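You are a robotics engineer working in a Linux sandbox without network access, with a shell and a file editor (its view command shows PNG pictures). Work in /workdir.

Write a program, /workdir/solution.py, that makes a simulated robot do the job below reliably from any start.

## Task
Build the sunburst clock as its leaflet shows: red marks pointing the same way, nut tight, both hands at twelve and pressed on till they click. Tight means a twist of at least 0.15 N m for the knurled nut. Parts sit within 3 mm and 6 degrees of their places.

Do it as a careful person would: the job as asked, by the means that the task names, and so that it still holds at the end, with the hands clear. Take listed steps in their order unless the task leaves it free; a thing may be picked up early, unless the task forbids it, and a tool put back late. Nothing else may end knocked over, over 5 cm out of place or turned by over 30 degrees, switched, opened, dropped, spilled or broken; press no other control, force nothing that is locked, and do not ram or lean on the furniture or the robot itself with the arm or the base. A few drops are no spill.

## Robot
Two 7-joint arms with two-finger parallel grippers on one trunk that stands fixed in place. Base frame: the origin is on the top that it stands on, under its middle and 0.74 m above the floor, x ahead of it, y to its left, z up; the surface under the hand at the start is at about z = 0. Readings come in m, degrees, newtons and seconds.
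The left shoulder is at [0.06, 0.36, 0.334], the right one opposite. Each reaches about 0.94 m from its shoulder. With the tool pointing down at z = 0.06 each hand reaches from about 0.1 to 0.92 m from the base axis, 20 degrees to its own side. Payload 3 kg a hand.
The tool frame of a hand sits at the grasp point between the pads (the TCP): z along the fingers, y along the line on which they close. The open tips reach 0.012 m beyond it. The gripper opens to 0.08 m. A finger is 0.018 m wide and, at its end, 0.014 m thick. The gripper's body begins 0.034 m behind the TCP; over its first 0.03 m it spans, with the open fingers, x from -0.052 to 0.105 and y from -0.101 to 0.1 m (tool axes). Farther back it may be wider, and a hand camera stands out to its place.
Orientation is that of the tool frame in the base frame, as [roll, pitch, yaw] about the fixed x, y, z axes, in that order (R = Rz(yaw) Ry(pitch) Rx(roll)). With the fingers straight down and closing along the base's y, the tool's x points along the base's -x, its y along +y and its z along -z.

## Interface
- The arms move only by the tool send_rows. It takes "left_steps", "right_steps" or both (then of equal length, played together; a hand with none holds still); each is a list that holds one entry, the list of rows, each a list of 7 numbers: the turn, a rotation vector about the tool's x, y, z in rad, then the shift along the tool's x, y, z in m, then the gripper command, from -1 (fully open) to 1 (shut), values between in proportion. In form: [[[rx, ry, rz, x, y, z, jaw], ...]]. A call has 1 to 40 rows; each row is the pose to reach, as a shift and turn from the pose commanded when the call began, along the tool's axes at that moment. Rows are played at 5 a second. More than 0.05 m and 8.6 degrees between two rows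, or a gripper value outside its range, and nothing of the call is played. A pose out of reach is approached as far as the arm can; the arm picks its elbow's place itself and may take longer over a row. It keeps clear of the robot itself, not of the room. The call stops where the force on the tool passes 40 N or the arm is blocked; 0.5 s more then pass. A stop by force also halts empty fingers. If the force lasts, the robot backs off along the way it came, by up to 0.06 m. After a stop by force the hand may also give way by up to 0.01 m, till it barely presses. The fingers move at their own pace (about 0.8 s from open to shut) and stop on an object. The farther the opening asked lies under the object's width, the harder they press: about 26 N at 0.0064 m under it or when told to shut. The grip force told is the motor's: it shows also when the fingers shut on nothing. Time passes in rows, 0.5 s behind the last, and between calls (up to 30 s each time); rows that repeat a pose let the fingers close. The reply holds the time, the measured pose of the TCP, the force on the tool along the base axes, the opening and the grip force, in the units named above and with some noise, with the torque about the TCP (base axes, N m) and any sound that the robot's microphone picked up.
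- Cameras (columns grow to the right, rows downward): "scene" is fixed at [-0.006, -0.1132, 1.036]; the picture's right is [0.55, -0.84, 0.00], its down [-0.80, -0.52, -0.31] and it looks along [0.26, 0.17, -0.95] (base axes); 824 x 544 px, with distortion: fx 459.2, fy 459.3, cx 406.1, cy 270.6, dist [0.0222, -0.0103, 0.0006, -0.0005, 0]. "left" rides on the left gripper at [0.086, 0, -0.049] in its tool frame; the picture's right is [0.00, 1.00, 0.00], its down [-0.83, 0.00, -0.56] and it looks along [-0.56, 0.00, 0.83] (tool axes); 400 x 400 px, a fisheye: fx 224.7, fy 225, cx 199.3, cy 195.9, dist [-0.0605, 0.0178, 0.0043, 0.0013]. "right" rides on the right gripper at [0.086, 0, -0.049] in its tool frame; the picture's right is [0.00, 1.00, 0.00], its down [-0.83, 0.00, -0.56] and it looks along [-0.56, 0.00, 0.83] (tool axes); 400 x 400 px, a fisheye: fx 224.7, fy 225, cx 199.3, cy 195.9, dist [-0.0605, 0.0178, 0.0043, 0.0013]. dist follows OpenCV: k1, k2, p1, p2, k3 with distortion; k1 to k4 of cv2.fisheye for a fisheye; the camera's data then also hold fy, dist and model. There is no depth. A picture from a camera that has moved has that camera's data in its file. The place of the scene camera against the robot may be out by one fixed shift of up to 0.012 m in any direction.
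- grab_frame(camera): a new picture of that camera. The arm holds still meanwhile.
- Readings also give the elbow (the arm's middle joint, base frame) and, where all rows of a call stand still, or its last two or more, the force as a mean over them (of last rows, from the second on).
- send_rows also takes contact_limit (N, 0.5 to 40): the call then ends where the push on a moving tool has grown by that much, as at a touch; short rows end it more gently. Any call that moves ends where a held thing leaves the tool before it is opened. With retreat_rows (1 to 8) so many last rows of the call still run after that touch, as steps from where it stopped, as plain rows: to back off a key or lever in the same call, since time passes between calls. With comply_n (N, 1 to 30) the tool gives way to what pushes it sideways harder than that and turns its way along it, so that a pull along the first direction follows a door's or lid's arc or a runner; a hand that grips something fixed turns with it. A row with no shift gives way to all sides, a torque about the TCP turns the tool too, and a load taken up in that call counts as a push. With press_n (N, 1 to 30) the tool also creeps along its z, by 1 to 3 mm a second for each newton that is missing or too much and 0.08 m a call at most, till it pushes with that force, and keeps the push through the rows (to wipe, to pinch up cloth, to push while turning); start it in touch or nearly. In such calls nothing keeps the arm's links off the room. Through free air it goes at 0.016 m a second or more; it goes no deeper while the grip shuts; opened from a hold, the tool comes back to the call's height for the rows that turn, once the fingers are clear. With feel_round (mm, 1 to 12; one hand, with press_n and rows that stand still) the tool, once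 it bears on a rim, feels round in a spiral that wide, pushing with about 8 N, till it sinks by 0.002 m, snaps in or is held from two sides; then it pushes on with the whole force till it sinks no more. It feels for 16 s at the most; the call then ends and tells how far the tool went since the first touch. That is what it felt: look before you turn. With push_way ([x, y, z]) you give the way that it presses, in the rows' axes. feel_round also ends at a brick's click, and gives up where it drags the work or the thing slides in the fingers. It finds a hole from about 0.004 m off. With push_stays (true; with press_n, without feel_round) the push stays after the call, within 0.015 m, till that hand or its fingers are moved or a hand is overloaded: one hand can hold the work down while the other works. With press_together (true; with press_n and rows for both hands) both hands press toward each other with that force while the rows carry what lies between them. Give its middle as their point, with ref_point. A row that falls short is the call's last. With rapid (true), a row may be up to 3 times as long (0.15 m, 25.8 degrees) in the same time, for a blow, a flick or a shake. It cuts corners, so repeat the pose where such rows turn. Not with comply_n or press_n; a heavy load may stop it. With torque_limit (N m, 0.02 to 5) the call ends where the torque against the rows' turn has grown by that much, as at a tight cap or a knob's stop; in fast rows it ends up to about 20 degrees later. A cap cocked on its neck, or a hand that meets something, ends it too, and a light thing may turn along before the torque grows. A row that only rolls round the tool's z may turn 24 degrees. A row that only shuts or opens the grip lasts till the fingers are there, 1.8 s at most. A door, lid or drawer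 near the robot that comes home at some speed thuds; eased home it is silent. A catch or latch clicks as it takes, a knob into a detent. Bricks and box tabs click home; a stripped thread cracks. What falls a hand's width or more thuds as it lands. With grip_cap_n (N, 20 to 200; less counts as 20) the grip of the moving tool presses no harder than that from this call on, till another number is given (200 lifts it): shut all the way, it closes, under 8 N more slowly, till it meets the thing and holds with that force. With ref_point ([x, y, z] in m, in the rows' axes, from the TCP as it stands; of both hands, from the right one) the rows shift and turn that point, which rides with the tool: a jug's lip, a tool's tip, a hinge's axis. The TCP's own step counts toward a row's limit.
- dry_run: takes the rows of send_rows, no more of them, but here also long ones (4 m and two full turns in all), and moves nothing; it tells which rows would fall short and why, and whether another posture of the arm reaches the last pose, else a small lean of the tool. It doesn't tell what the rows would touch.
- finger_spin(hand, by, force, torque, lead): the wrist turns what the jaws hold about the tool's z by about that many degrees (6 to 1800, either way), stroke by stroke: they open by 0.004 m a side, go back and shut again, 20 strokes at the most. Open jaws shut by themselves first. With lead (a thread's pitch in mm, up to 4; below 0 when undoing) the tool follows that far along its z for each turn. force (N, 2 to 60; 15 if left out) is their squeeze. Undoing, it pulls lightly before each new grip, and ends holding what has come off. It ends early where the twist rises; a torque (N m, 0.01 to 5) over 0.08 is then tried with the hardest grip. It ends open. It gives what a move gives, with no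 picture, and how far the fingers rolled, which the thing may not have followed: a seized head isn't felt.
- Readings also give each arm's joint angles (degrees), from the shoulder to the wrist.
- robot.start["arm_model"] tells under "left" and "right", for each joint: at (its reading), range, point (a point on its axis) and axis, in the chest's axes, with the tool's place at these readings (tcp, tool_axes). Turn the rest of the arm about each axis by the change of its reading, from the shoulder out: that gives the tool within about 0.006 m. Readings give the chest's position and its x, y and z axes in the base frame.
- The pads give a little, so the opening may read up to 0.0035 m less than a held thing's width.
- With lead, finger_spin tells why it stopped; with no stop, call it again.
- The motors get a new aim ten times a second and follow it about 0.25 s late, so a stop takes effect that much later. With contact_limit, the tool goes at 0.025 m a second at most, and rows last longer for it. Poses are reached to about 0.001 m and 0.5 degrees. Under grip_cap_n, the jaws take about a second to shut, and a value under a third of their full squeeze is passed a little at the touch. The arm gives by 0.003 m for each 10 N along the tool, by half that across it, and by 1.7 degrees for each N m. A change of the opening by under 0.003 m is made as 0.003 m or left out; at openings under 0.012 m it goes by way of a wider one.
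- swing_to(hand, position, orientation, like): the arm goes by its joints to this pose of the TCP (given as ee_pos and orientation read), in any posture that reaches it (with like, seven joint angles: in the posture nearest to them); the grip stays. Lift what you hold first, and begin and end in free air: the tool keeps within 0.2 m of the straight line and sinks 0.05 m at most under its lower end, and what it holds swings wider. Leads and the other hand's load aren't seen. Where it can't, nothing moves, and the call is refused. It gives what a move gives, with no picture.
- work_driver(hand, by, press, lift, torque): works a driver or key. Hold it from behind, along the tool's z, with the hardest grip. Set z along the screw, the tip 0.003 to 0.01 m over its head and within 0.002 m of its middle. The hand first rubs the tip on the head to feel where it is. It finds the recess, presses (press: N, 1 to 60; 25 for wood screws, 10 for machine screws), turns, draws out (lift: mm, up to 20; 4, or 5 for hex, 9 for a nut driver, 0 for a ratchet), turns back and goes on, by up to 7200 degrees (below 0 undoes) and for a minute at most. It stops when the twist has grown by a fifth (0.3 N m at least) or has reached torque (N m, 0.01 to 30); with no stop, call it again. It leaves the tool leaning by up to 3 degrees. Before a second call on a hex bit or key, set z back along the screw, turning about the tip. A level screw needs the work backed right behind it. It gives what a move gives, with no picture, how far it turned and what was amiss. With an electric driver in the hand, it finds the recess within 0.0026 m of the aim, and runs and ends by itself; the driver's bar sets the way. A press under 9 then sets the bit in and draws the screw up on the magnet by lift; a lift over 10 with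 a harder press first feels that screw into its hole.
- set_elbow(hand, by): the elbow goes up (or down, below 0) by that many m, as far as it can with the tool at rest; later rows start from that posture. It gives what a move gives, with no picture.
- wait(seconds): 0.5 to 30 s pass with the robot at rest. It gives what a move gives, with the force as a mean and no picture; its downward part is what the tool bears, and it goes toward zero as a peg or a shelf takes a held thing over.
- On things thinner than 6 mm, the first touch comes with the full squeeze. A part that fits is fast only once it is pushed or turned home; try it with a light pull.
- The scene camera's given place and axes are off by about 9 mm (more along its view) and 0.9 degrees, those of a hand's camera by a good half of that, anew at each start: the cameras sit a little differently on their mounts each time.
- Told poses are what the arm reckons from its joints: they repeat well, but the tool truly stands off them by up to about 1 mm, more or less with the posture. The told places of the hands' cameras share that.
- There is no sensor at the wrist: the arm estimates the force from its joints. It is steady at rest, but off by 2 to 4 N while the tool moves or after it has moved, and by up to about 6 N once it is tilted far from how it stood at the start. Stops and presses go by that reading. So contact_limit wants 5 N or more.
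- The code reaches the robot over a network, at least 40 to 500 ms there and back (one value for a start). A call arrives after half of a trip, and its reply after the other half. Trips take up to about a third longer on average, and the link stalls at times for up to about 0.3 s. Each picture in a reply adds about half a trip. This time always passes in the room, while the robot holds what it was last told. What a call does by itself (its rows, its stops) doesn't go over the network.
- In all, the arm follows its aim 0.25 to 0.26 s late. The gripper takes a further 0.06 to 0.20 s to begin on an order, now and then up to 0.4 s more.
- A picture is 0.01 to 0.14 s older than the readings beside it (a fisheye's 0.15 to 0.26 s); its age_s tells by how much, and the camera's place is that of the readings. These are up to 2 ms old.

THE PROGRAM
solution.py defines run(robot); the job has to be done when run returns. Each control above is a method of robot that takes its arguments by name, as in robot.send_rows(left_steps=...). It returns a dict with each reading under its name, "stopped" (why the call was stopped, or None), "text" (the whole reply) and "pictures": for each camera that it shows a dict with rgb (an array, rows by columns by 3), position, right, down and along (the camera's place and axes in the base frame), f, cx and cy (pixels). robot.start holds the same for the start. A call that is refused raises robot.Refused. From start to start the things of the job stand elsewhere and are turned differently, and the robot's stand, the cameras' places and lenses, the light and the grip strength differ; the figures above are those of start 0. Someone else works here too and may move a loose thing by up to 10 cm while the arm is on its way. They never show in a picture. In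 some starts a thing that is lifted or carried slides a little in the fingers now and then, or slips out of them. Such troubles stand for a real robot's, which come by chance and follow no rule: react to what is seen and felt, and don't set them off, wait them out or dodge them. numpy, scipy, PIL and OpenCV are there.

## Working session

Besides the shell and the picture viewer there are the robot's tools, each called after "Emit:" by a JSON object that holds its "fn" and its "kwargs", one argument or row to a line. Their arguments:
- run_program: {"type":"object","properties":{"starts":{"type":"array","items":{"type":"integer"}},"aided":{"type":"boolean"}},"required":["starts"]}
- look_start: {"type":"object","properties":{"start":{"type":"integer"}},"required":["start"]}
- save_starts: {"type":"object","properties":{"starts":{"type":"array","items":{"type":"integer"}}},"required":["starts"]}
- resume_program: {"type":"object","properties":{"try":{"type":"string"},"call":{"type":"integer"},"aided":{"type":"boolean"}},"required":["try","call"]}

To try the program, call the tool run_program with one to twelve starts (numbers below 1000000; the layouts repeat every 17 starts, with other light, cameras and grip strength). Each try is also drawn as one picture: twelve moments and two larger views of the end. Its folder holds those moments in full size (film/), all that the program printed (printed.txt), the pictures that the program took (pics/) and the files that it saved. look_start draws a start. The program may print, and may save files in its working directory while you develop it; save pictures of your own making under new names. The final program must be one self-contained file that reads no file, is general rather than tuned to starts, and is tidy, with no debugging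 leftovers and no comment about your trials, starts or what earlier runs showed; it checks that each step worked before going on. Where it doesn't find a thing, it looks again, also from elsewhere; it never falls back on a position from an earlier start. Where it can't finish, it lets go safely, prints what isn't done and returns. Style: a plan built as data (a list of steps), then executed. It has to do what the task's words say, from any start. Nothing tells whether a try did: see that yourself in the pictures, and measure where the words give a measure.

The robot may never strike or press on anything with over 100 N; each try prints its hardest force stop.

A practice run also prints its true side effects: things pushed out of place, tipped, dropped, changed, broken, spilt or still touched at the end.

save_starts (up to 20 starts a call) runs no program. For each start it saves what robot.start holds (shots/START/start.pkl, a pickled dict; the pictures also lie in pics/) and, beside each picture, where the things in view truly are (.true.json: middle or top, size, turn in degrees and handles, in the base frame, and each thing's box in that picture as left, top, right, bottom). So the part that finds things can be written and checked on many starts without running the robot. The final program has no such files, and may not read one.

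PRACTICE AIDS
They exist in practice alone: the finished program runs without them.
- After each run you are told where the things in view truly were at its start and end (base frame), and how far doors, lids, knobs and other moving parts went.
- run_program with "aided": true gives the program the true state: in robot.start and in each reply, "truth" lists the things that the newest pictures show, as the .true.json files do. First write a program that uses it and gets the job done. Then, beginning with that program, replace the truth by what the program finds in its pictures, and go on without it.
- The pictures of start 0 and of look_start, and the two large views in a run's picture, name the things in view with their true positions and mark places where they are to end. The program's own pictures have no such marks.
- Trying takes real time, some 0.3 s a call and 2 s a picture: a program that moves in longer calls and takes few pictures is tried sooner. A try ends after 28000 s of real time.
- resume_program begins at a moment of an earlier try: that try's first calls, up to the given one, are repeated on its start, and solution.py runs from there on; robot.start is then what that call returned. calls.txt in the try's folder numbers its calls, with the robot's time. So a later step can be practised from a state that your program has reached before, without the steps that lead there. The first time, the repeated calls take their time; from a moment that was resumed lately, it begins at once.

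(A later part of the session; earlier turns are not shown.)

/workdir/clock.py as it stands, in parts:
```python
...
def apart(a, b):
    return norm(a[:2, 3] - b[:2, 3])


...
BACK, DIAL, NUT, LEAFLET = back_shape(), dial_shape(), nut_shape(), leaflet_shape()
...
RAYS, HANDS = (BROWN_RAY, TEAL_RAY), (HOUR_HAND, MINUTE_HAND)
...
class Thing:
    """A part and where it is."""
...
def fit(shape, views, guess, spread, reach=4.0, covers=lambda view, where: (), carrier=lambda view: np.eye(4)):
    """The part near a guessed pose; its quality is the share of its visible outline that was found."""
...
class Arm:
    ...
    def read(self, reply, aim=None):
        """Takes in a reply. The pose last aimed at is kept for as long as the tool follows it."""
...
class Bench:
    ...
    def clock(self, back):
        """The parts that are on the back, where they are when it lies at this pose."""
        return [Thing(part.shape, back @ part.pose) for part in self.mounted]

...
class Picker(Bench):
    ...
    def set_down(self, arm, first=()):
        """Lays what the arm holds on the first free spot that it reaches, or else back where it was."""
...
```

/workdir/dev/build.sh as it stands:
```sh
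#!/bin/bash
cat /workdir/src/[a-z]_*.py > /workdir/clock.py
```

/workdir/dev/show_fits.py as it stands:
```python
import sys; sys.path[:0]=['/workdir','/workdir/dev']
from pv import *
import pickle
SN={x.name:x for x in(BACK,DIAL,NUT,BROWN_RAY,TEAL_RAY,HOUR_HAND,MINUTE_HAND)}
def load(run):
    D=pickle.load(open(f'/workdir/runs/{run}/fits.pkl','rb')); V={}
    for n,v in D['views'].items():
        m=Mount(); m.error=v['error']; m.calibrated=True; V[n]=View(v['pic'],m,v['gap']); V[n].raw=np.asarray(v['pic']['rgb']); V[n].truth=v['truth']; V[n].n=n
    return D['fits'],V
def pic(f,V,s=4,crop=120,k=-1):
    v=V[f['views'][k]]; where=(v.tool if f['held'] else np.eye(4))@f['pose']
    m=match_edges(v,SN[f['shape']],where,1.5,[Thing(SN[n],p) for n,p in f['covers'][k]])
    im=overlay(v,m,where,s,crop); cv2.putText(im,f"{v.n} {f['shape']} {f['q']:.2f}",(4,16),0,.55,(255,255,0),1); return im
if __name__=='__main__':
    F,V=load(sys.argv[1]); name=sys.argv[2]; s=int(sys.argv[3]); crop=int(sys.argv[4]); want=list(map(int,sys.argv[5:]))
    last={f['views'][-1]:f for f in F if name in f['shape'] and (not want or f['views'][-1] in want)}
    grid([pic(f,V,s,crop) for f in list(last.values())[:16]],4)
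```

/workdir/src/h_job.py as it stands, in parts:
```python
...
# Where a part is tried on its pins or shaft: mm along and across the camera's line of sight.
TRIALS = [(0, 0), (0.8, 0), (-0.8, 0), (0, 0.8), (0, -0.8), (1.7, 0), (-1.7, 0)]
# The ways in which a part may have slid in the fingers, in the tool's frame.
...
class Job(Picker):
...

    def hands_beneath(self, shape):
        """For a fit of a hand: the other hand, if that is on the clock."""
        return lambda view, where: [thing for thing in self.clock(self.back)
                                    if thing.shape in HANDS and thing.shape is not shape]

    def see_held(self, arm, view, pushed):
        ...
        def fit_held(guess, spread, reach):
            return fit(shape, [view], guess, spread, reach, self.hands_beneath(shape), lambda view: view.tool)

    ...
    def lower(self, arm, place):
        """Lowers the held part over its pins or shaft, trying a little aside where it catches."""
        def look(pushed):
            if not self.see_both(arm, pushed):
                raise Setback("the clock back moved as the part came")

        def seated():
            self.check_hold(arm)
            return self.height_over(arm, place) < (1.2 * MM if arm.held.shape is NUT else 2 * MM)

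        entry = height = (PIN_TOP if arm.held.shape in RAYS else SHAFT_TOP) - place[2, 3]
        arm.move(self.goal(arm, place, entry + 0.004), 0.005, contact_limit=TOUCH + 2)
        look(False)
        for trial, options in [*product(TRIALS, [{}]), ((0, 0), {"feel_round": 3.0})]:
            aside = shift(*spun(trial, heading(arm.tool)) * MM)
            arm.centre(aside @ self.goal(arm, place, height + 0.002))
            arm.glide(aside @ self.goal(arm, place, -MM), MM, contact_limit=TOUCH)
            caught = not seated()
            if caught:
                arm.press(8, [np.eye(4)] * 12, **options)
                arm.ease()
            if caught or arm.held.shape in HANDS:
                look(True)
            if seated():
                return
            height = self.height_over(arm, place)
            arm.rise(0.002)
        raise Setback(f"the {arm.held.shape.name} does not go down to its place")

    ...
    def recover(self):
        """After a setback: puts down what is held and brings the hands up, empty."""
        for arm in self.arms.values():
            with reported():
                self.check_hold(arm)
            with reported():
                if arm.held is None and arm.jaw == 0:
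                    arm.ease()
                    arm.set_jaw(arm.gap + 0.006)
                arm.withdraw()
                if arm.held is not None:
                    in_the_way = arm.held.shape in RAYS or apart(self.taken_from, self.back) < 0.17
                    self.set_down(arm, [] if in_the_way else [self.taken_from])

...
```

View /workdir/dev/v.png

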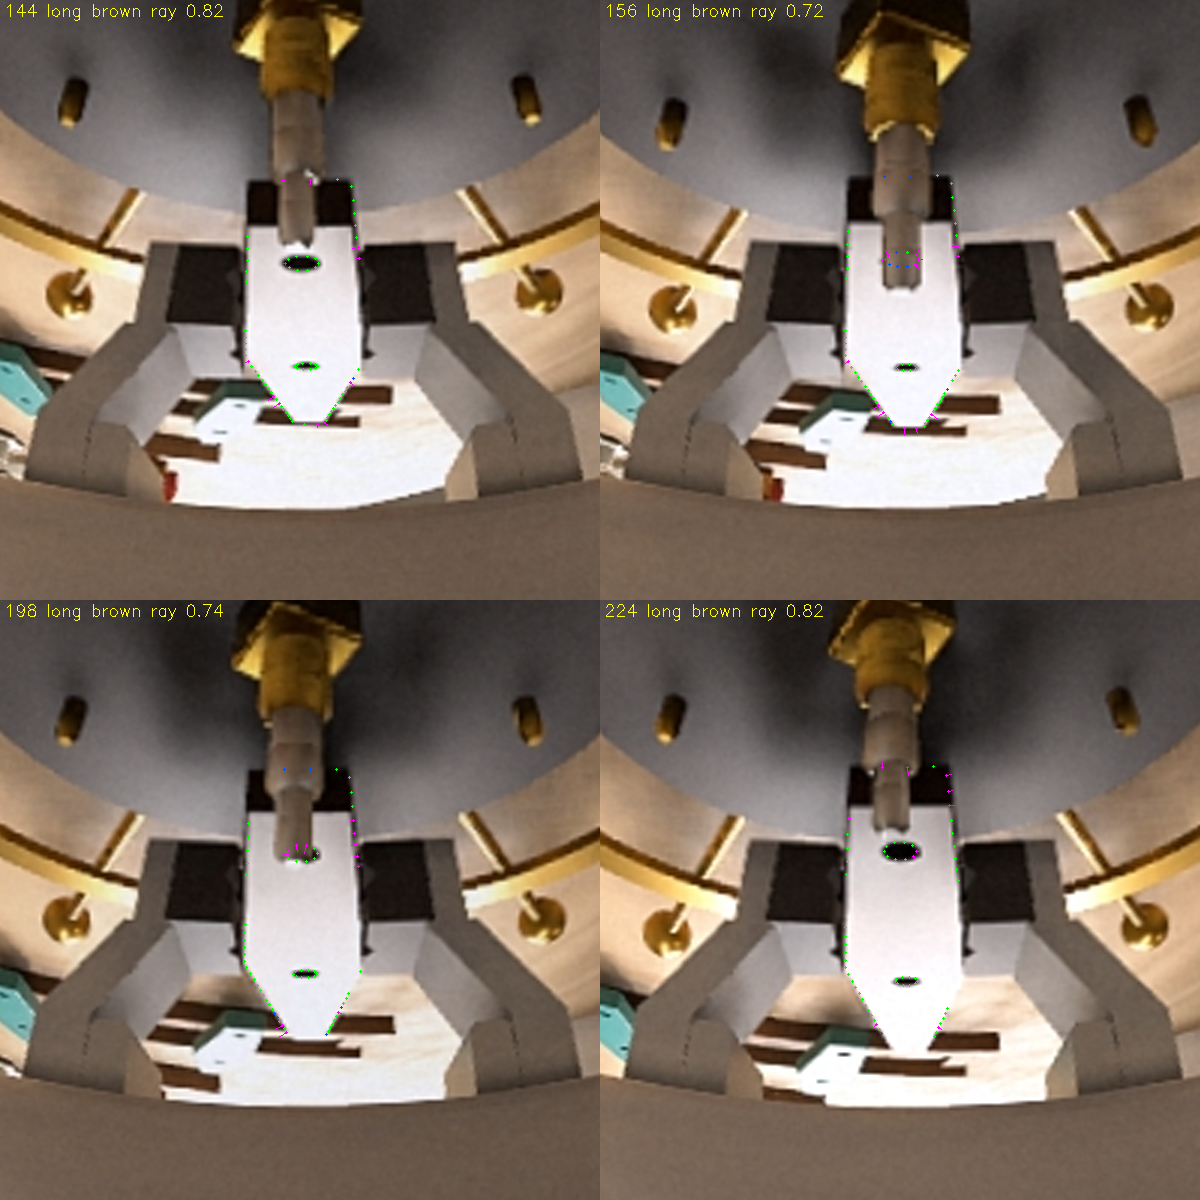

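```bash
cd /workdir && awk '/== 3 /,/== 4 /' runs/050_start31/log.txt | cut -c1-250 | grep -v "recognise\|seek " | head -40; echo ....; awk '/== 8 /,/== 9 /' runs/050_start31/log.txt | cut -c1-250 | grep -v "recognise\|seek " | head -60
```

```text
== 3 long brown ray at 8 call 115 t=182.3 real=570
choice ('right', 'cost 8.6 drawback 5.1 yaw 180 tilt 10 x -43 open 26 parked -50.0', array([ 56.,  31.,  14., 120., -18.,  21.,  13.]), array([273.57, 261.81,  11.72]))
   fit#120 confirm short teal ray q=0.95 n=76 d=[ 0.71 -0.15 -0.77  0.02  0.22 -0.11] at=[319.49 250.96   9.71]
 #121 approach r {'contact_limit': 8.0} z=40.9 F=[2.2, -0.1, 1.5] T=0.29 gap=0.0257/0.0 
   fit#123 approach long brown ray q=0.80 n=90 d=[ 0.33 -0.24 -0.46 -0.01  0.14  0.32] at=[274.25 264.31   9.91]
   fit#123 take long brown ray q=0.80 n=180 d=[ 0.75  0.06 -0.35 -0.09  0.03 -0.13] at=[274.43 265.04   9.56]
 #124 close_on r {'contact_limit': 7.0} z=24.4 F=[2.7, -0.3, -0.1] T=0.18 gap=0.0257/0.0 
   fit#127 take long brown ray q=0.82 n=76 d=[ 0.75 -0.12  0.01  0.01  0.06  0.55] at=[274.78 265.72   9.57]
 #128 lift r {} z=84.7 F=[1.1, 1.0, 0.4] T=-0.07 gap=0.0/21.2 ['stopped in row 5 (right hand): the held thing left the tool; the commanded pose is now the measured one']
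   fit#143 seek_back clock back q=0.90 n=335 d=[ 0.13 -0.14 -0.19  0.38  0.07  0.53] at=[175.21 -49.11  -0.19]
   fit#143 seek_back clock back q=0.90 n=335 d=[-0.01 -0.02  0.06  0.1   0.03  0.01] at=[175.23 -49.11  -0.13]
   fit#153 seek_back clock back q=0.87 n=420 d=[ 0.6  -0.53 -0.35  0.36 -0.01  0.49] at=[175.65 -51.43  -0.35]
   fit#153 seek_back clock back q=0.86 n=421 d=[ 0.01 -0.01  0.04  0.1   0.01  0.01] at=[175.66 -51.42  -0.31]
choice ('left', 'cost 9.7 drawback 5.1 yaw 180 tilt 10 x -43 open 26 parked -50.0', array([ 23.,  15.,  33., 152., 142., -27., -17.]), array([269.29, 246.31,  11.45]))
choice ('left', 'cost 3.3 drawback 0.0 yaw 180 tilt 0 x 0 open 32 parked -50.0', array([-14.,  12.,  51., 156., 150., -19., -42.]), array([269.29, 246.31,  11.45]))
   fit#184 confirm short teal ray q=0.86 n=73 d=[-1.98 -1.6  -0.37 -0.03 -0.05 -0.09] at=[320.36 248.58   9.35]
 #185 approach l {'contact_limit': 8.0} z=40.2 F=[-1.7, 2.6, -1.0] T=0.08 gap=0.032/0.1 
   fit#187 approach long brown ray q=0.88 n=90 d=[-0.12  0.19 -0.06 -0.08  0.24  0.23] at=[270.09 246.19   9.96]
 #188 close_on l {'contact_limit': 7.0} z=24.2 F=[-3.0, 2.4, -0.8] T=0.03 gap=0.032/0.1 
 #201 set_down l {'contact_limit': 8.0} z=28.6 F=[-3.6, 1.8, -1.1] T=-0.05 gap=0.0257/27.4 
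 #202 set_down l {'contact_limit': 6.0} z=25.7 F=[-1.8, 2.0, -0.5] T=-0.1 gap=0.0257/27.4 ['stopped in row 6 (left hand): the force on the tool changed by as much as was asked; the commanded pose now li']
choice ('left', 'cost 8.2 drawback 5.1 yaw 180 tilt 10 x -43 open 26 parked -50.0', array([ 81.,  17., -48., 149.,   8.,  23., 102.]), array([453.32, 207.85,  10.96]))
   fit#209 confirm short teal ray q=0.86 n=72 d=[-1.59 -1.01 -0.23 -0.03 -0.13 -0.16] at=[409.26 221.86   9.46]
   fit#209 confirm short teal ray q=0.97 n=74 d=[-1.74 -1.25 -0.37  0.   -0.04  0.03] at=[499.7  194.51   9.39]
 #210 approach l {'contact_limit': 8.0} z=41.5 F=[-1.2, 1.2, -0.3] T=0.15 gap=0.0257/0.1 
   fit#212 approach long brown ray q=0.86 n=90 d=[ 0.26  0.25  0.04 -0.07  0.29  0.06] at=[453.83 210.17  10.47]
   fit#212 take long brown ray q=0.84 n=180 d=[-0.09 -0.1  -0.02 -0.02  0.36 -0.02] at=[453.9  210.05  10.45]
 #213 close_on l {'contact_limit': 7.0} z=25.6 F=[0.4, 1.8, 0.8] T=-0.04 gap=0.0257/0.0 
   fit#216 take long brown ray q=0.92 n=74 d=[ 0.24  0.13 -0.02 -0.05  0.36 -0.23] at=[453.84 210.32  10.43]
   fit#224 fit_held long brown ray q=0.93 n=74 d=[ 0.73 -0.02 -0.3   0.71  0.07  0.04] at=[-40.23  -0.05  22.37]
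   fit#224 see_back clock back q=0.89 n=348 d=[-0.17  1.    0.45 -0.34  0.11  0.07] at=[174.71 -51.77   0.14]
 #225 lower l {'contact_limit': 8.0} z=43.9 F=[0.7, 1.5, 0.5] T=0.01 gap=0.019/27.5 
   fit#227 fit_held long brown ray q=0.77 n=74 d=[-0.02  0.15 -0.07 -0.07 -0.02 -0.18] at=[-40.19   0.1   22.43]
   fit#227 see_back clock back q=0.85 n=218 d=[-0.11 -0.31  0.31  0.04  0.03  0.04] at=[175.03 -51.82   0.46]
 #229 lower l {'contact_limit': 6.0} z=33.3 F=[-0.8, 1.7, 0.8] T=0.05 gap=0.019/26.7 
   offset [-0.43 -0.15 -0.45 -0.25 -0.04 -0.21]
   offset [-0.43 -0.15 -0.45 -0.25 -0.04 -0.21]
   fit#233 see_back clock back q=0.86 n=317 d=[-0.13  0.04 -0.22 -0.   -0.03 -0.03] at=[175.01 -51.96   0.24]
   fit#233 seen_on_clock long brown ray q=0.84 n=90 d=[-0.18 -0.02 -0.43  0.28 -0.   -0.02] at=[ 108.   -108.62   18.1 ]
   on clock long brown ray 120.0 []
....
== 8 nut on its thread call 365 t=597.9 real=1007
choice ('left', 'cost 1.9 drawback 0.0 yaw -75 tilt 0 x 0 open 37 parked -50.0', array([  53.,   32.,   21.,  119.,  -20.,   33., -167.]), array([ 214.13, -203.97,    0.71]))
 #371 approach l {'contact_limit': 8.0} z=30.4 F=[-1.9, 4.1, -2.2] T=0.04 gap=0.0366/0.0 
   fit#373 approach nut q=0.92 n=37 d=[-0.18  0.27  0.25  0.06  0.03  0.  ] at=[ 213.96 -204.03    0.51]
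 #374 feel_height l {'contact_limit': 7.0} z=16.4 F=[-1.9, 2.5, -0.4] T=-0.02 gap=0.0366/0.0 
 #375 feel_height l {'contact_limit': 6.0} z=12.8 F=[-0.8, 2.7, 3.6] T=0.18 gap=0.0367/1.3 
 #376 feel_height l {'press_n': 4} z=12.9 F=[-0.1, 3.7, 3.7] T=0.24 gap=0.036/0.1 
   fit#373 take nut q=0.89 n=74 d=[ 0.18 -0.36  0.    0.    0.    0.  ] at=[ 214.13 -204.39    0.64]
 #378 close_on l {'contact_limit': 7.0} z=13.6 F=[-1.2, 2.5, -1.6] T=0.04 gap=0.0366/0.1 
 #379 close_on l {'contact_limit': 7.0} z=14.6 F=[-1.1, 2.6, -2.5] T=0.11 gap=0.0366/0.0 
   fit#382 take nut q=1.00 n=33 d=[-0.97  0.82  0.    0.1   0.06  0.  ] at=[ 213.17 -203.55    0.64]
 #383 lift l {} z=73.2 F=[-0.8, 2.2, -1.3] T=-0.08 gap=0.0/21.5 ['stopped in row 4 (left hand): the held thing left the tool; the commanded pose is now the measured one']
   fit#397 seek_back clock back q=0.83 n=297 d=[-0.51 -0.14 -0.23  0.21 -0.03  0.7 ] at=[174.79 -49.39  -0.23]
   fit#397 seek_back clock back q=0.11 n=295 d=[-3.09 -2.05 -0.41  0.01  0.04  0.46] at=[213.53 -57.14  -0.41]
   fit#397 seek_back clock back q=0.83 n=297 d=[ 0.   -0.   -0.04  0.09  0.02 -0.  ] at=[174.79 -49.38  -0.27]
choice ('left', 'cost 3.2 drawback 0.0 yaw 90 tilt 0 x 0 open 37 parked -50.0', array([ 57.,  31.,  17., 119., -17.,  32.,  -3.]), array([ 214.5 , -203.71,   -0.01]))
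 #407 approach l {'contact_limit': 8.0} z=28.8 F=[-0.2, 4.2, -1.2] T=0.11 gap=0.0371/0.0 
   fit#409 approach nut q=0.89 n=37 d=[ 0.06 -0.28  0.22 -0.05  0.    0.  ] at=[ 213.92 -206.55   -0.01]
 #410 feel_height l {'contact_limit': 7.0} z=15.6 F=[-0.2, 1.6, 0.4] T=0.2 gap=0.0371/0.0 
 #411 feel_height l {'contact_limit': 6.0} z=13.0 F=[0.4, 2.0, 0.7] T=0.19 gap=0.0371/0.2 ['stopped in row 8 (left hand): the force on the tool changed by as much as was asked; the commanded pose now li']
 #412 feel_height l {'press_n': 4} z=12.9 F=[0.4, 2.3, 3.0] T=0.2 gap=0.0371/0.0 
   fit#409 take nut q=0.88 n=74 d=[-0.03  0.81 -0.    0.01  0.    0.  ] at=[ 213.88 -205.73    0.69]
 #414 close_on l {'contact_limit': 7.0} z=12.8 F=[0.7, 1.3, 0.5] T=0.29 gap=0.0371/0.1 
 #415 close_on l {'contact_limit': 7.0} z=15.1 F=[0.1, 2.0, -0.2] T=0.06 gap=0.0371/0.1 
   fit#418 take nut q=0.97 n=33 d=[-0.57 -0.1   0.   -0.06 -0.03  0.  ] at=[ 213.31 -205.85    0.7 ]
   fit#422 fit_held nut q=0.91 n=33 d=[-0.12 -0.03  0.   -0.05 -0.15  0.  ] at=[-0.72  0.02 13.99]
   fit#422 see_back clock back q=0.84 n=263 d=[-2.53  0.43 -0.15 -0.25  0.07 -0.17] at=[174.82 -51.95  -0.41]
 #423 lower l {'contact_limit': 8.0} z=73.5 F=[-1.3, 1.8, -0.8] T=0.19 gap=0.0245/26.6 
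   fit#425 fit_held nut q=0.82 n=33 d=[ 0.06 -0.1  -0.    0.02 -0.1  -0.  ] at=[-0.81  0.08 14.  ]
   fit#425 see_back clock back q=0.80 n=271 d=[-0.15  0.35  0.61 -0.11 -0.    0.02] at=[174.5  -52.16   0.2 ]
 #427 lower l {'contact_limit': 6.0} z=53.8 F=[-1.0, 3.6, -0.6] T=0.34 gap=0.0245/26.8 ['stopped in row 21 (left hand): the force on the tool changed by as much as was asked; the commanded pose now l']
   offset [-0.74  0.27  3.03  0.37 -0.1   0.09]
 #428 lower l {'press_n': 8} z=53.5 F=[-1.8, 5.8, 7.3] T=0.3 gap=0.0245/27.2 
   fit#431 fit_held nut q=0.81 n=32 d=[-0.02 -0.01  0.32 -0.62 -0.37 -0.  ] at=[-0.82  0.05 13.67]
   fit#431 see_back clock back q=0.75 n=223 d=[-0.05  0.11 -0.15 -0.01 -0.02  0.03] at=[174.4  -52.23   0.05]
   offset [ 0.24  0.44  1.88 -0.17 -0.35  0.1 ]
   offset [ 0.24  0.44  1.88 -0.17 -0.35  0.1 ]
 #440 lower l {'contact_limit': 6.0} z=51.7 F=[-1.6, 3.5, 0.1] T=0.21 gap=0.0241/27.1 ['stopped in row 5 (left hand): the force on the tool changed by as much as was asked; the commanded pose now li']
   offset [ 0.17  0.54  1.38 -0.03 -0.04  0.06]
 #441 lower l {'press_n': 8} z=51.6 F=[-2.2, 5.3, 5.9] T=0.19 gap=0.0241/27.2 
   fit#444 fit_held nut q=0.84 n=32 d=[ 0.   -0.01 -0.12  0.27 -0.16 -0.  ] at=[-0.84  0.05 13.79]
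   fit#444 see_back clock back q=0.77 n=221 d=[ 0.04  0.29  0.09 -0.02  0.01  0.08] at=[174.11 -52.24   0.14]
   offset [ 0.03  0.12  0.81  0.35 -0.08 -0.  ]
   fit#448 see_back clock back q=0.82 n=272 d=[-0.13  0.27 -0.01  0.04 -0.   -0.06] at=[173.86 -52.42   0.13]
   fit#448 seen_on_clock nut q=0.76 n=37 d=[ 0.09 -0.95 -0.45 -0.02  0.3  -0.  ] at=[174.75 -52.14  35.99]
   on clock nut 0.0 []
== 9 nut tight call 448 t=711.9 real=1145
```

```bash
cd /workdir && python3 - <<'E'
p='src/h_job.py'; s=open(p).read()
old='''TRIALS = [(0, 0), (0.8, 0), (-0.8, 0), (0, 0.8), (0, -0.8), (1.7, 0), (-1.7, 0)]'''
new='''TRIALS = [(0, 0), (0.8, 0), (-0.8, 0), (0, 0.8), (0, -0.8), (1.7, 0), (-1.7, 0), (2.7, 0), (-2.7, 0)]'''
assert old in s; s=s.replace(old,new)
old='''    def hands_beneath(self, shape):
        """For a fit of a hand: the other hand, if that is on the clock."""
        return lambda view, where: [thing for thing in self.clock(self.back)
                                    if thing.shape in HANDS and thing.shape is not shape]
'''
new='''    def in_the_way(self, shape):
        """What may hide a part near the clock: a ray lies behind the shaft, a hand blends with the other one."""
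        things = [Thing(BACK, self.back)] if shape in RAYS else [
            thing for thing in self.clock(self.back) if thing.shape in HANDS and thing.shape is not shape]
        return lambda view, where: things
'''
assert old in s; s=s.replace(old,new)
s=s.replace('self.hands_beneath(shape)','self.in_the_way(shape)')
s=s.replace('''                    in_the_way = arm.held.shape in RAYS or apart(self.taken_from, self.back) < 0.17
                    self.set_down(arm, [] if in_the_way else [self.taken_from])''','''                    elsewhere = arm.held.shape in RAYS or apart(self.taken_from, self.back) < 0.17
                    self.set_down(arm, [] if elsewhere else [self.taken_from])''')
old='''        look(False)
        for trial'''
new='''        look(False)
        carried = arm.held
        for trial'''
assert old in s; s=s.replace(old,new)
old='''            if caught or arm.held.shape in HANDS:
                look(True)
'''
new='''            if caught or arm.held.shape in HANDS:
                arm.held = carried
                look(True)
'''
assert old in s; s=s.replace(old,new)
open(p,'w').write(s)
E
bash dev/build.sh; python3 -c "import clock"; cd dev; cat > t23.py <<'E'
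from show_fits import *
for run in ('050_start27','050_start31','050_start34','050_start33'):
    F,V=load(run); out=[]
    for f in F:
        if 'ray' not in f['shape'] or f['who'] not in('fit_held','seen_on_clock'): continue
        n=f['views'][-1]; b=[g for g in F if g['views'][-1]==n and 'back' in g['shape']]
        if not b or any(o[0]==n for o in out): continue
        car=(lambda w:w.tool) if f['held'] else (lambda w:np.eye(4))
        t=fit(SN[f['shape']],[V[n]],f['guess'],f['spread'],f['reach'],lambda w,p:[Thing(BACK,b[-1]['pose'])],car)
        out.append((n,f['who'][:4],round(f['q'],2),round(t.quality,2),len(t.matches[0].found),round(norm((t.pose-f['pose'])[:3,3])*1e3,1)))
    print(run,*[tuple(map(str,o)) and ' '.join(map(str,o))+';' for o in out])
E
python3 t23.py
```

```text
050_start27 68 fit_ 0.94 0.94 83 0.0; 71 fit_ 0.9 0.9 83 0.0; 83 seen 0.92 0.92 87 0.2; 106 fit_ 0.93 0.93 84 0.0; 109 fit_ 0.88 0.88 84 0.0; 121 seen 0.94 0.94 90 0.0; 141 fit_ 0.82 0.82 44 0.0; 144 fit_ 0.82 0.85 72 0.0; 156 fit_ 0.72 0.84 61 0.0; 169 fit_ 0.71 0.79 62 0.2; 177 fit_ 0.7 0.8 65 0.0; 190 fit_ 0.63 0.78 58 0.0; 198 fit_ 0.74 0.84 61 0.0; 211 fit_ 0.75 0.84 51 0.1; 224 fit_ 0.82 0.85 60 0.0; 237 fit_ 0.63 0.68 47 0.1; 268 fit_ 0.86 0.86 70 0.0; 271 fit_ 0.81 0.81 81 0.0; 278 seen 0.74 0.74 87 0.2; 296 fit_ 0.97 0.97 72 0.0; 299 fit_ 0.99 0.99 72 0.0; 311 seen 1.0 1.0 76 0.0; 328 fit_ 0.9 0.9 72 0.0; 331 fit_ 0.96 0.96 73 0.0; 337 seen 0.99 0.99 76 0.0; 362 fit_ 0.95 0.95 73 0.0; 365 fit_ 0.89 0.89 72 0.0; 372 seen 1.0 1.0 73 0.0;
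050_start31 76 fit_ 0.91 0.91 88 0.0; 79 fit_ 0.85 0.85 88 0.0; 89 seen 0.81 0.8 87 0.6; 106 fit_ 0.98 0.98 84 0.0; 109 fit_ 0.89 0.89 84 0.0; 115 seen 0.91 0.94 87 0.3; 224 fit_ 0.93 0.93 74 0.0; 227 fit_ 0.77 0.77 70 0.2; 233 seen 0.84 0.85 87 0.1; 252 fit_ 0.92 0.92 73 0.0; 255 fit_ 0.9 0.9 73 0.0; 267 seen 0.99 0.97 74 0.0; 284 fit_ 0.94 0.94 71 0.0; 287 fit_ 0.96 0.96 71 0.0; 296 seen 0.96 0.96 76 0.0; 319 fit_ 0.8 0.8 61 0.0; 322 fit_ 0.85 0.86 59 0.1; 334 seen 0.93 0.95 76 0.1;
050_start34 73 fit_ 0.93 0.93 87 0.0; 76 fit_ 0.83 0.83 87 0.0; 86 seen 0.87 0.86 88 0.2; 104 fit_ 0.96 0.96 85 0.0; 107 fit_ 0.87 0.87 85 0.0; 116 seen 0.93 0.93 90 0.1; 135 fit_ 0.94 0.94 70 0.0; 139 fit_ 0.89 0.91 67 0.1; 151 seen 0.94 0.94 87 0.6; 170 fit_ 0.94 0.94 71 0.0; 173 fit_ 0.97 0.97 71 0.0; 185 seen 0.97 0.97 76 0.0; 204 fit_ 0.94 0.94 71 0.0; 207 fit_ 0.94 0.94 72 0.0; 216 seen 0.97 0.97 76 0.0; 235 fit_ 0.91 0.91 65 0.0; 238 fit_ 0.97 0.97 65 0.0; 250 seen 0.97 0.97 76 0.0;
050_start33 69 fit_ 0.95 0.95 85 0.0; 72 fit_ 0.95 0.95 85 0.0; 84 seen 0.96 0.96 90 0.0; 104 fit_ 0.92 0.92 86 0.0; 107 fit_ 0.88 0.88 86 0.0; 119 seen 0.9 0.9 90 0.0; 135 fit_ 0.88 0.88 85 0.0; 138 fit_ 0.87 0.87 85 0.0; 150 seen 0.9 0.9 90 0.0; 172 fit_ 0.94 0.94 72 0.0; 175 fit_ 0.97 0.97 71 0.0; 187 seen 1.0 1.0 76 0.0; 207 fit_ 0.93 0.93 72 0.0; 210 fit_ 0.94 0.94 71 0.0; 216 seen 0.96 0.96 76 0.0; 233 fit_ 0.97 0.97 71 0.0; 236 fit_ 0.97 0.97 71 0.0; 248 seen 1.0 1.0 76 0.0;
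```

Emit:
{"fn": "run_program", "kwargs": {
  "starts": [39,40,41,42,43,44,45,46,47,48],
  "aided": true
}}

```text
start 39: the program ran to its end; ended at 676 s after 495 calls; force stops 0; side effects: none; picture: runs/051_start39/film.png
truly, at the start (base frame, m): clock back middle [0.304, 0.062, 0.028], turned -107.0 degrees; long brown ray middle [0.205, 0.352, 0.014], turned 80.0 degrees; long brown ray middle [0.298, 0.339, 0.014], turned 82.0 degrees; long brown ray middle [0.39, 0.326, 0.014], turned 84.0 degrees; short teal ray middle [0.249, 0.332, 0.014], turned 80.0 degrees; short teal ray middle [0.342, 0.319, 0.014], turned 82.0 degrees; short teal ray middle [0.435, 0.306, 0.014], turned 84.0 degrees; clock dial middle [0.444, -0.258, 0.007], turned -133.0 degrees; knurled nut middle [0.312, -0.175, 0.005], turned -1.0 degrees; short hour hand middle [0.307, -0.236, 0.005], turned 68.0 degrees; long minute hand middle [0.235, -0.258, 0.005], turned -110.0 degrees; clock leaflet middle [0.66, 0.081, 0.133], turned -91.0 degrees; star middle [0.29, 0.5, 0.035], turned -90.0 degrees; medium tree tier middle [0.445, 0.635, 0.031], turned -108.0 degrees; ray rest middle [0.317, 0.328, 0.005], turned -98.0 degrees; yellow peg light middle [0.309, 0.547, 0.025], turned -150.0 degrees
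truly, at the end (base frame, m): clock back middle [0.304, 0.062, 0.028], turned -107.0 degrees; long brown ray middle [0.316, 0.386, 0.011], turned 67.0 degrees; long brown ray middle [0.225, 0.002, 0.022], turned -137.0 degrees; long brown ray middle [0.383, 0.038, 0.022], turned -17.0 degrees; short teal ray middle [0.249, 0.332, 0.014], turned 80.0 degrees; short teal ray middle [0.342, 0.319, 0.014], turned 82.0 degrees; short teal ray middle [0.435, 0.306, 0.014], turned 84.0 degrees; clock dial middle [0.444, -0.258, 0.007], turned -133.0 degrees; knurled nut middle [0.312, -0.175, 0.005], turned -1.0 degrees; short hour hand middle [0.307, -0.236, 0.005], turned 68.0 degrees; long minute hand middle [0.235, -0.258, 0.005], turned -110.0 degrees; medium tree tier middle [0.445, 0.635, 0.031], turned -108.0 degrees; star middle [0.29, 0.5, 0.035], turned -90.0 degrees; peg block middle [0.29, 0.575, 0.008], turned -90.0 degrees
long brown ray at 8: the left arm was stopped (stopped (left hand): the held thing left the tool; the commanded pose is now the measured one)
While recovering: the long brown ray slipped out of the fingers
long brown ray at 8: the long brown ray is not where it was seen
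long brown ray at 8: the long brown ray is not where it was seen
long brown ray at 8: the long brown ray is not where it was seen
long brown ray at 8: the long brown ray is not where it was seen
long brown ray at 8: the long brown ray is not where it was seen
long brown ray at 8: the long brown ray is not where it was seen
long brown ray at 8: the long brown ray is not where it was seen
GAVE UP at long brown ray at 8

start 40: the program ran to its end; ended at 1072 s after 560 calls; force stops 1, the hardest at 40 N; side effects: none; picture: runs/051_start40/film.png
truly, at the start (base frame, m): clock back middle [0.351, 0.099, 0.028], turned -85.0 degrees; long brown ray middle [0.274, 0.352, 0.014], turned 100.0 degrees; long brown ray middle [0.365, 0.371, 0.014], turned 102.0 degrees; long brown ray middle [0.457, 0.391, 0.014], turned 104.0 degrees; short teal ray middle [0.322, 0.348, 0.014], turned 100.0 degrees; short teal ray middle [0.414, 0.367, 0.014], turned 102.0 degrees; short teal ray middle [0.506, 0.387, 0.014], turned 104.0 degrees; clock dial middle [0.359, -0.236, 0.007], turned -85.0 degrees; knurled nut middle [0.255, -0.091, 0.005], turned -87.0 degrees; long minute hand middle [0.188, -0.299, 0.005], turned 57.0 degrees; clock leaflet middle [0.659, 0.053, 0.133], turned -89.0 degrees; ray rest middle [0.388, 0.367, 0.005], turned -78.0 degrees; star middle [0.29, 0.5, 0.035], turned -90.0 degrees; yellow peg light middle [0.309, 0.547, 0.025], turned -150.0 degrees; yellow peg light middle [0.309, 0.583, 0.025], turned 170.0 degrees; medium tree tier middle [0.445, 0.635, 0.031], turned -108.0 degrees
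truly, at the end (base frame, m): clock back middle [0.351, 0.099, 0.028], turned -86.0 degrees; long brown ray middle [0.289, 0.176, 0.022], turned 124.0 degrees; long brown ray middle [0.3, 0.014, 0.022], turned -116.0 degrees; long brown ray middle [0.434, 0.105, 0.022], turned 4.0 degrees; short teal ray middle [0.376, 0.169, 0.022], turned 64.0 degrees; short teal ray middle [0.261, 0.093, 0.022], turned -177.0 degrees; short teal ray middle [0.386, 0.032, 0.022], turned -56.0 degrees; clock dial middle [0.341, 0.098, 0.032], turned -87.0 degrees; knurled nut middle [0.341, 0.098, 0.033], turned -127.0 degrees; short hour hand middle [0.355, 0.099, 0.044], turned -86.0 degrees; long minute hand middle [0.363, 0.099, 0.053], turned -88.0 degrees; yellow peg light middle [0.309, 0.547, 0.025], turned -150.0 degrees; medium tree tier middle [0.445, 0.635, 0.031], turned -108.0 degrees; tree base middle [0.335, 0.8, 0.026], turned -90.0 degrees; red peg light middle [0.271, 0.547, 0.025], turned -150.0 degrees; star middle [0.29, 0.5, 0.035], turned -90.0 degrees
long brown ray at 8: the fingers did not close well on the long brown ray
done 1582 s

start 41: the program ran to its end; ended at 1023 s after 625 calls; force stops 0; side effects: none; picture: runs/051_start41/film.png
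truly, at the start (base frame, m): clock back middle [0.386, -0.025, 0.028], turned -87.0 degrees; long brown ray middle [0.324, 0.226, 0.014], turned 104.0 degrees; long brown ray middle [0.414, 0.252, 0.014], turned 106.0 degrees; long brown ray middle [0.504, 0.278, 0.014], turned 108.0 degrees; short teal ray middle [0.372, 0.226, 0.014], turned 104.0 degrees; short teal ray middle [0.463, 0.252, 0.014], turned 106.0 degrees; short teal ray middle [0.553, 0.278, 0.014], turned 108.0 degrees; clock dial middle [0.281, -0.414, 0.007], turned -122.0 degrees; knurled nut middle [0.212, -0.057, 0.005], turned 163.0 degrees; short hour hand middle [0.152, -0.151, 0.005], turned 2.0 degrees; long minute hand middle [0.315, -0.24, 0.005], turned 7.0 degrees; clock leaflet middle [0.655, -0.076, 0.133], turned -91.0 degrees; ray rest middle [0.436, 0.249, 0.005], turned -74.0 degrees; star middle [0.29, 0.4, 0.035], turned -90.0 degrees; medium tree tier middle [0.445, 0.535, 0.031], turned -108.0 degrees; yellow peg light middle [0.309, 0.447, 0.025], turned -150.0 degrees
truly, at the end (base frame, m): clock back middle [0.384, -0.023, 0.028], turned -87.0 degrees; long brown ray middle [0.323, 0.055, 0.022], turned 123.0 degrees; long brown ray middle [0.331, -0.107, 0.022], turned -117.0 degrees; long brown ray middle [0.468, -0.019, 0.022], turned 3.0 degrees; short teal ray middle [0.417, -0.09, 0.022], turned -57.0 degrees; short teal ray middle [0.295, -0.028, 0.022], turned -177.0 degrees; short teal ray middle [0.411, 0.047, 0.022], turned 63.0 degrees; clock dial middle [0.374, -0.023, 0.032], turned -88.0 degrees; knurled nut middle [0.374, -0.024, 0.033], turned 139.0 degrees; short hour hand middle [0.388, -0.023, 0.044], turned -88.0 degrees; long minute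 hand middle [0.395, -0.022, 0.053], turned -85.0 degrees; tree base middle [0.335, 0.7, 0.026], turned -90.0 degrees
done 1743 s

start 42: the program ran to its end; ended at 787 s after 531 calls; force stops 0; side effects: none; picture: runs/051_start42/film.png
truly, at the start (base frame, m): clock back middle [0.358, 0.007, 0.028], turned -91.0 degrees; long brown ray middle [0.337, 0.254, 0.014], turned 86.0 degrees; long brown ray middle [0.43, 0.251, 0.014], turned 88.0 degrees; long brown ray middle [0.524, 0.247, 0.014], turned 90.0 degrees; short teal ray middle [0.383, 0.238, 0.014], turned 86.0 degrees; short teal ray middle [0.477, 0.235, 0.014], turned 88.0 degrees; short teal ray middle [0.571, 0.232, 0.014], turned 90.0 degrees; clock dial middle [0.466, -0.262, 0.007], turned -31.0 degrees; knurled nut middle [0.189, -0.175, 0.005], turned 163.0 degrees; short hour hand middle [0.271, -0.18, 0.005], turned 144.0 degrees; long minute hand middle [0.383, -0.433, 0.005], turned 177.0 degrees; ray rest middle [0.451, 0.241, 0.005], turned -92.0 degrees; clock leaflet middle [0.667, -0.061, 0.133], turned -92.0 degrees; star middle [0.29, 0.4, 0.035], turned -90.0 degrees; yellow peg light middle [0.309, 0.447, 0.025], turned -150.0 degrees; medium tree tier middle [0.445, 0.535, 0.031], turned -108.0 degrees
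truly, at the end (base frame, m): clock back middle [0.358, 0.009, 0.028], turned -91.0 degrees; long brown ray middle [0.303, 0.091, 0.022], turned 119.0 degrees; long brown ray middle [0.299, -0.071, 0.022], turned -121.0 degrees; long brown ray middle [0.441, 0.007, 0.022], turned -1.0 degrees; short teal ray middle [0.386, -0.062, 0.022], turned -61.0 degrees; short teal ray middle [0.268, 0.011, 0.022], turned 179.0 degrees; short teal ray middle [0.389, 0.077, 0.022], turned 59.0 degrees; clock dial middle [0.348, 0.009, 0.032], turned -92.0 degrees; knurled nut middle [0.348, 0.009, 0.033], turned 127.0 degrees; short hour hand middle [0.362, 0.009, 0.044], turned -91.0 degrees; long minute hand middle [0.369, 0.009, 0.053], turned -92.0 degrees; tree base middle [0.335, 0.7, 0.026], turned -90.0 degrees; medium tree tier middle [0.445, 0.535, 0.031], turned -108.0 degrees
done 1398 s

start 43: the program ran to its end; ended at 984 s after 615 calls; force stops 0; side effects: none; picture: runs/051_start43/film.png
truly, at the start (base frame, m): clock back middle [0.265, 0.109, 0.028], turned -91.0 degrees; long brown ray middle [0.261, 0.376, 0.014], turned 77.0 degrees; long brown ray middle [0.353, 0.358, 0.014], turned 79.0 degrees; long brown ray middle [0.445, 0.34, 0.014], turned 81.0 degrees; short teal ray middle [0.304, 0.353, 0.014], turned 77.0 degrees; short teal ray middle [0.397, 0.335, 0.014], turned 79.0 degrees; short teal ray middle [0.489, 0.317, 0.014], turned 81.0 degrees; clock dial middle [0.412, -0.166, 0.007], turned -103.0 degrees; knurled nut middle [0.274, -0.08, 0.005], turned -114.0 degrees; short hour hand middle [0.186, -0.139, 0.005], turned -118.0 degrees; long minute hand middle [0.222, -0.252, 0.005], turned 134.0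 degrees; clock leaflet middle [0.603, 0.007, 0.133], turned -87.0 degrees; medium tree tier middle [0.395, 0.635, 0.031], turned -108.0 degrees; ray rest middle [0.372, 0.345, 0.005], turned -101.0 degrees; star middle [0.24, 0.5, 0.035], turned -90.0 degrees; yellow peg light middle [0.259, 0.547, 0.025], turned -150.0 degrees
truly, at the end (base frame, m): clock back middle [0.264, 0.108, 0.028], turned -92.0 degrees; long brown ray middle [0.21, 0.191, 0.022], turned 118.0 degrees; long brown ray middle [0.203, 0.029, 0.022], turned -122.0 degrees; long brown ray middle [0.347, 0.106, 0.022], turned -2.0 degrees; short teal ray middle [0.296, 0.176, 0.022], turned 57.0 degrees; short teal ray middle [0.174, 0.112, 0.022], turned 178.0 degrees; short teal ray middle [0.291, 0.038, 0.022], turned -62.0 degrees; clock dial middle [0.253, 0.109, 0.032], turned -92.0 degrees; knurled nut middle [0.253, 0.108, 0.033], turned -154.0 degrees; short hour hand middle [0.267, 0.108, 0.044], turned -91.0 degrees; long minute hand middle [0.222, -0.252, 0.005], turned 134.0 degrees; yellow peg light middle [0.259, 0.655, 0.025], turned 90.0 degrees; yellow peg light middle [0.259, 0.619, 0.025], turned 130.0 degrees; medium tree tier middle [0.395, 0.635, 0.031], turned -108.0 degrees; red peg light middle [0.221, 0.655, 0.025], turned 90.0 degrees; yellow peg light middle [0.259, 0.583, 0.025], turned 170.0 degrees
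minute hand at twelve: the left arm found no free way
minute hand at twelve: the right arm found no free way
minute hand at twelve: the right arm found no free way
minute hand at twelve: the left arm found no free way
minute hand at twelve: the left arm found no free way
minute hand at twelve: the left arm found no free way
minute hand at twelve: the right arm found no free way
minute hand at twelve: the right arm found no free way
GAVE UP at minute hand at twelve

start 44: the program ran to its end; ended at 955 s after 671 calls; force stops 0; side effects: none; picture: runs/051_start44/film.png
truly, at the start (base frame, m): clock back middle [0.365, 0.099, 0.028], turned -97.0 degrees; long brown ray middle [0.241, 0.352, 0.014], turned 98.0 degrees; long brown ray middle [0.334, 0.368, 0.014], turned 100.0 degrees; long brown ray middle [0.426, 0.384, 0.014], turned 102.0 degrees; short teal ray middle [0.29, 0.346, 0.014], turned 98.0 degrees; short teal ray middle [0.382, 0.362, 0.014], turned 100.0 degrees; short teal ray middle [0.475, 0.378, 0.014], turned 102.0 degrees; clock dial middle [0.464, -0.195, 0.007], turned 10.0 degrees; knurled nut middle [0.222, -0.174, 0.005], turned 146.0 degrees; short hour hand middle [0.253, -0.085, 0.005], turned 70.0 degrees; long minute hand middle [0.236, -0.332, 0.005], turned 126.0 degrees; clock leaflet middle [0.674, 0.04, 0.133], turned -90.0 degrees; star middle [0.29, 0.5, 0.035], turned -90.0 degrees; medium tree tier middle [0.445, 0.635, 0.031], turned -108.0 degrees; yellow peg light middle [0.309, 0.547, 0.025], turned -150.0 degrees; yellow peg light middle [0.309, 0.583, 0.025], turned 170.0 degrees
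truly, at the end (base frame, m): clock back middle [0.373, 0.097, 0.028], turned -97.0 degrees; long brown ray middle [0.325, 0.184, 0.022], turned 114.0 degrees; long brown ray middle [0.307, 0.023, 0.022], turned -127.0 degrees; long brown ray middle [0.456, 0.087, 0.022], turned -6.0 degrees; short teal ray middle [0.41, 0.163, 0.022], turned 53.0 degrees; short teal ray middle [0.283, 0.108, 0.022], turned 173.0 degrees; short teal ray middle [0.393, 0.025, 0.022], turned -67.0 degrees; clock dial middle [0.362, 0.099, 0.032], turned -98.0 degrees; knurled nut middle [0.362, 0.098, 0.033], turned 100.0 degrees; short hour hand middle [0.376, 0.097, 0.044], turned -97.0 degrees; long minute hand middle [0.384, 0.096, 0.053], turned -97.0 degrees; yellow peg light middle [0.309, 0.655, 0.025], turned 90.0 degrees; red peg light middle [0.271, 0.655, 0.025], turned 90.0 degrees; yellow peg light middle [0.309, 0.619, 0.025], turned 130.0 degrees; red peg light middle [0.271, 0.619, 0.025], turned 130.0 degrees; yellow peg light middle [0.309, 0.583, 0.025], turned 170.0 degrees
done 1587 s

start 45: the program ran to its end; ended at 869 s after 560 calls; force stops 0; side effects: none; picture: runs/051_start45/film.png
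truly, at the start (base frame, m): clock back middle [0.312, 0.036, 0.028], turned -174.0 degrees; long brown ray middle [0.304, 0.265, 0.014], turned 102.0 degrees; long brown ray middle [0.395, 0.289, 0.014], turned 104.0 degrees; long brown ray middle [0.485, 0.312, 0.014], turned 106.0 degrees; short teal ray middle [0.353, 0.263, 0.014], turned 102.0 degrees; short teal ray middle [0.444, 0.287, 0.014], turned 104.0 degrees; short teal ray middle [0.535, 0.31, 0.014], turned 106.0 degrees; clock dial middle [0.383, -0.248, 0.007], turned -18.0 degrees; knurled nut middle [0.099, -0.117, 0.005], turned -45.0 degrees; short hour hand middle [0.165, -0.274, 0.005], turned 170.0 degrees; long minute hand middle [0.16, -0.194, 0.005], turned -39.0 degrees; clock leaflet middle [0.619, -0.035, 0.133], turned -90.0 degrees; medium tree tier middle [0.395, 0.585, 0.031], turned -108.0 degrees; ray rest middle [0.417, 0.285, 0.005], turned -76.0 degrees; yellow peg light middle [0.259, 0.497, 0.025], turned -150.0 degrees; yellow peg light middle [0.259, 0.533, 0.025], turned 170.0 degrees
truly, at the end (base frame, m): clock back middle [0.311, 0.036, 0.028], turned -174.0 degrees; long brown ray middle [0.224, 0.084, 0.022], turned 156.0 degrees; long brown ray middle [0.385, 0.102, 0.022], turned 36.0 degrees; long brown ray middle [0.32, -0.047, 0.022], turned -84.0 degrees; short teal ray middle [0.245, -0.001, 0.022], turned -144.0 degrees; short teal ray middle [0.301, 0.126, 0.022], turned 97.0 degrees; short teal ray middle [0.383, 0.014, 0.022], turned -24.0 degrees; clock dial middle [0.31, 0.046, 0.032], turned -174.0 degrees; knurled nut middle [0.31, 0.046, 0.033], turned -172.0 degrees; short hour hand middle [0.312, 0.032, 0.044], turned -174.0 degrees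; long minute hand middle [0.313, 0.025, 0.053], turned -174.0 degrees; yellow peg light middle [0.259, 0.605, 0.025], turned 90.0 degrees; tree base middle [0.285, 0.75, 0.026], turned -90.0 degrees; yellow peg light middle [0.259, 0.569, 0.025], turned 130.0 degrees; red peg light middle [0.221, 0.605, 0.025], turned 90.0 degrees; medium tree tier middle [0.395, 0.585, 0.031], turned -108.0 degrees
short teal ray at 10: the short teal ray is out of reach
done 1477 s

start 46: the program ran to its end; ended at 940 s after 627 calls; force stops 0; side effects: none; picture: runs/051_start46/film.png
truly, at the start (base frame, m): clock back middle [0.348, -0.247, 0.028], turned -87.0 degrees; long brown ray middle [0.258, 0.026, 0.014], turned 107.0 degrees; long brown ray middle [0.348, 0.053, 0.014], turned 109.0 degrees; short teal ray middle [0.217, -0.001, 0.014], turned 105.0 degrees; short teal ray middle [0.307, 0.026, 0.014], turned 107.0 degrees; short teal ray middle [0.397, 0.053, 0.014], turned 109.0 degrees; clock dial middle [0.432, -0.63, 0.007], turned 41.0 degrees; knurled nut middle [0.304, -0.483, 0.005], turned -23.0 degrees; short hour hand middle [0.257, -0.557, 0.005], turned -49.0 degrees; long minute hand middle [0.121, -0.66, 0.005], turned 175.0 degrees; clock leaflet middle [0.612, -0.316, 0.133], turned -89.0 degrees; ray rest middle [0.281, 0.024, 0.005], turned -73.0 degrees
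truly, at the end (base frame, m): clock back middle [0.348, -0.246, 0.028], turned -87.0 degrees; long brown ray middle [0.287, -0.168, 0.022], turned 123.0 degrees; long brown ray middle [0.432, -0.241, 0.022], turned 4.0 degrees; long brown ray middle [0.295, -0.33, 0.022], turned -117.0 degrees; short teal ray middle [0.259, -0.251, 0.022], turned -177.0 degrees; short teal ray middle [0.382, -0.313, 0.022], turned -57.0 degrees; short teal ray middle [0.374, -0.176, 0.022], turned 63.0 degrees; clock dial middle [0.339, -0.247, 0.032], turned -87.0 degrees; knurled nut middle [0.338, -0.247, 0.033], turned -31.0 degrees; short hour hand middle [0.352, -0.246, 0.044], turned -86.0 degrees; long minute hand middle [0.36, -0.247, 0.053], turned -92.0 degrees; large tree tier middle [0.285, 0.67, 0.033], turned -78.0 degrees; small tree tier middle [0.44, 0.56, 0.03], turned -70.0 degrees
done 1568 s

start 47: the program ran to its end; ended at 770 s after 541 calls; force stops 0; side effects: none; picture: runs/051_start47/film.png
truly, at the start (base frame, m): clock back middle [0.406, 0.002, 0.028], turned 93.0 degrees; long brown ray middle [0.271, 0.239, 0.014], turned 101.0 degrees; long brown ray middle [0.362, 0.261, 0.014], turned 103.0 degrees; long brown ray middle [0.453, 0.283, 0.014], turned 105.0 degrees; short teal ray middle [0.319, 0.236, 0.014], turned 101.0 degrees; short teal ray middle [0.411, 0.258, 0.014], turned 103.0 degrees; short teal ray middle [0.502, 0.28, 0.014], turned 105.0 degrees; clock dial middle [0.476, -0.233, 0.007], turned -105.0 degrees; knurled nut middle [0.283, -0.179, 0.005], turned 76.0 degrees; short hour hand middle [0.333, -0.204, 0.005], turned 32.0 degrees; long minute hand middle [0.273, -0.346, 0.005],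 turned 67.0 degrees; clock leaflet middle [0.666, -0.12, 0.133], turned -91.0 degrees; ray rest middle [0.384, 0.257, 0.005], turned -77.0 degrees; star middle [0.29, 0.4, 0.035], turned -90.0 degrees; yellow peg light middle [0.309, 0.447, 0.025], turned -150.0 degrees; medium tree tier middle [0.445, 0.535, 0.031], turned -108.0 degrees
truly, at the end (base frame, m): clock back middle [0.403, 0.0, 0.028], turned 93.0 degrees; long brown ray middle [0.32, -0.004, 0.022], turned -177.0 degrees; long brown ray middle [0.457, 0.084, 0.022], turned 63.0 degrees; long brown ray middle [0.465, -0.078, 0.022], turned -57.0 degrees; short teal ray middle [0.371, 0.068, 0.022], turned 123.0 degrees; short teal ray middle [0.493, 0.005, 0.022], turned 3.0 degrees; short teal ray middle [0.377, -0.07, 0.022], turned -117.0 degrees; clock dial middle [0.414, 0.001, 0.032], turned 93.0 degrees; knurled nut middle [0.414, 0.001, 0.033], turned -133.0 degrees; short hour hand middle [0.4, 0.0, 0.044], turned 93.0 degrees; long minute hand middle [0.392, 0.0, 0.053], turned 93.0 degrees
done 1442 s

start 48: the program ran to its end; ended at 876 s after 572 calls; force stops 0; side effects: none; picture: runs/051_start48/film.png
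truly, at the start (base frame, m): clock back middle [0.225, -0.009, 0.028], turned 9.0 degrees; long brown ray middle [0.277, 0.268, 0.014], turned 71.0 degrees; long brown ray middle [0.366, 0.242, 0.014], turned 73.0 degrees; long brown ray middle [0.456, 0.215, 0.014], turned 75.0 degrees; short teal ray middle [0.317, 0.242, 0.014], turned 71.0 degrees; short teal ray middle [0.407, 0.215, 0.014], turned 73.0 degrees; short teal ray middle [0.497, 0.187, 0.014], turned 75.0 degrees; clock dial middle [0.248, -0.308, 0.007], turned 171.0 degrees; knurled nut middle [0.215, -0.204, 0.005], turned -140.0 degrees; short hour hand middle [0.348, -0.213, 0.005], turned -104.0 degrees; long minute hand middle [0.447, -0.245, 0.005], turned 2.0 degrees; clock leaflet middle [0.631, -0.184, 0.133], turned -81.0 degrees; ray rest middle [0.384, 0.227, 0.005], turned -107.0 degrees; medium tree tier middle [0.445, 0.535, 0.031], turned -108.0 degrees; star middle [0.29, 0.4, 0.035], turned -90.0 degrees; yellow peg light middle [0.309, 0.447, 0.025], turned -150.0 degrees
truly, at the end (base frame, m): clock back middle [0.223, -0.01, 0.028], turned 9.0 degrees; long brown ray middle [0.152, -0.079, 0.022], turned -141.0 degrees; long brown ray middle [0.211, 0.072, 0.022], turned 99.0 degrees; long brown ray middle [0.313, -0.054, 0.022], turned -21.0 degrees; short teal ray middle [0.287, 0.029, 0.022], turned 39.0 degrees; short teal ray middle [0.151, 0.009, 0.022], turned 159.0 degrees; short teal ray middle [0.237, -0.099, 0.022], turned -82.0 degrees; clock dial middle [0.225, -0.02, 0.032], turned 8.0 degrees; knurled nut middle [0.225, -0.02, 0.033], turned -72.0 degrees; short hour hand middle [0.223, -0.006, 0.044], turned 9.0 degrees; long minute hand middle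 [0.222, 0.001, 0.053], turned 8.0 degrees; tree base middle [0.335, 0.7, 0.026], turned -90.0 degrees; yellow peg light middle [0.309, 0.555, 0.025], turned 90.0 degrees; red peg light middle [0.271, 0.555, 0.025], turned 90.0 degrees; yellow peg light middle [0.309, 0.519, 0.025], turned 130.0 degrees; red peg light middle [0.271, 0.519, 0.025], turned 130.0 degrees
done 1549 s
```

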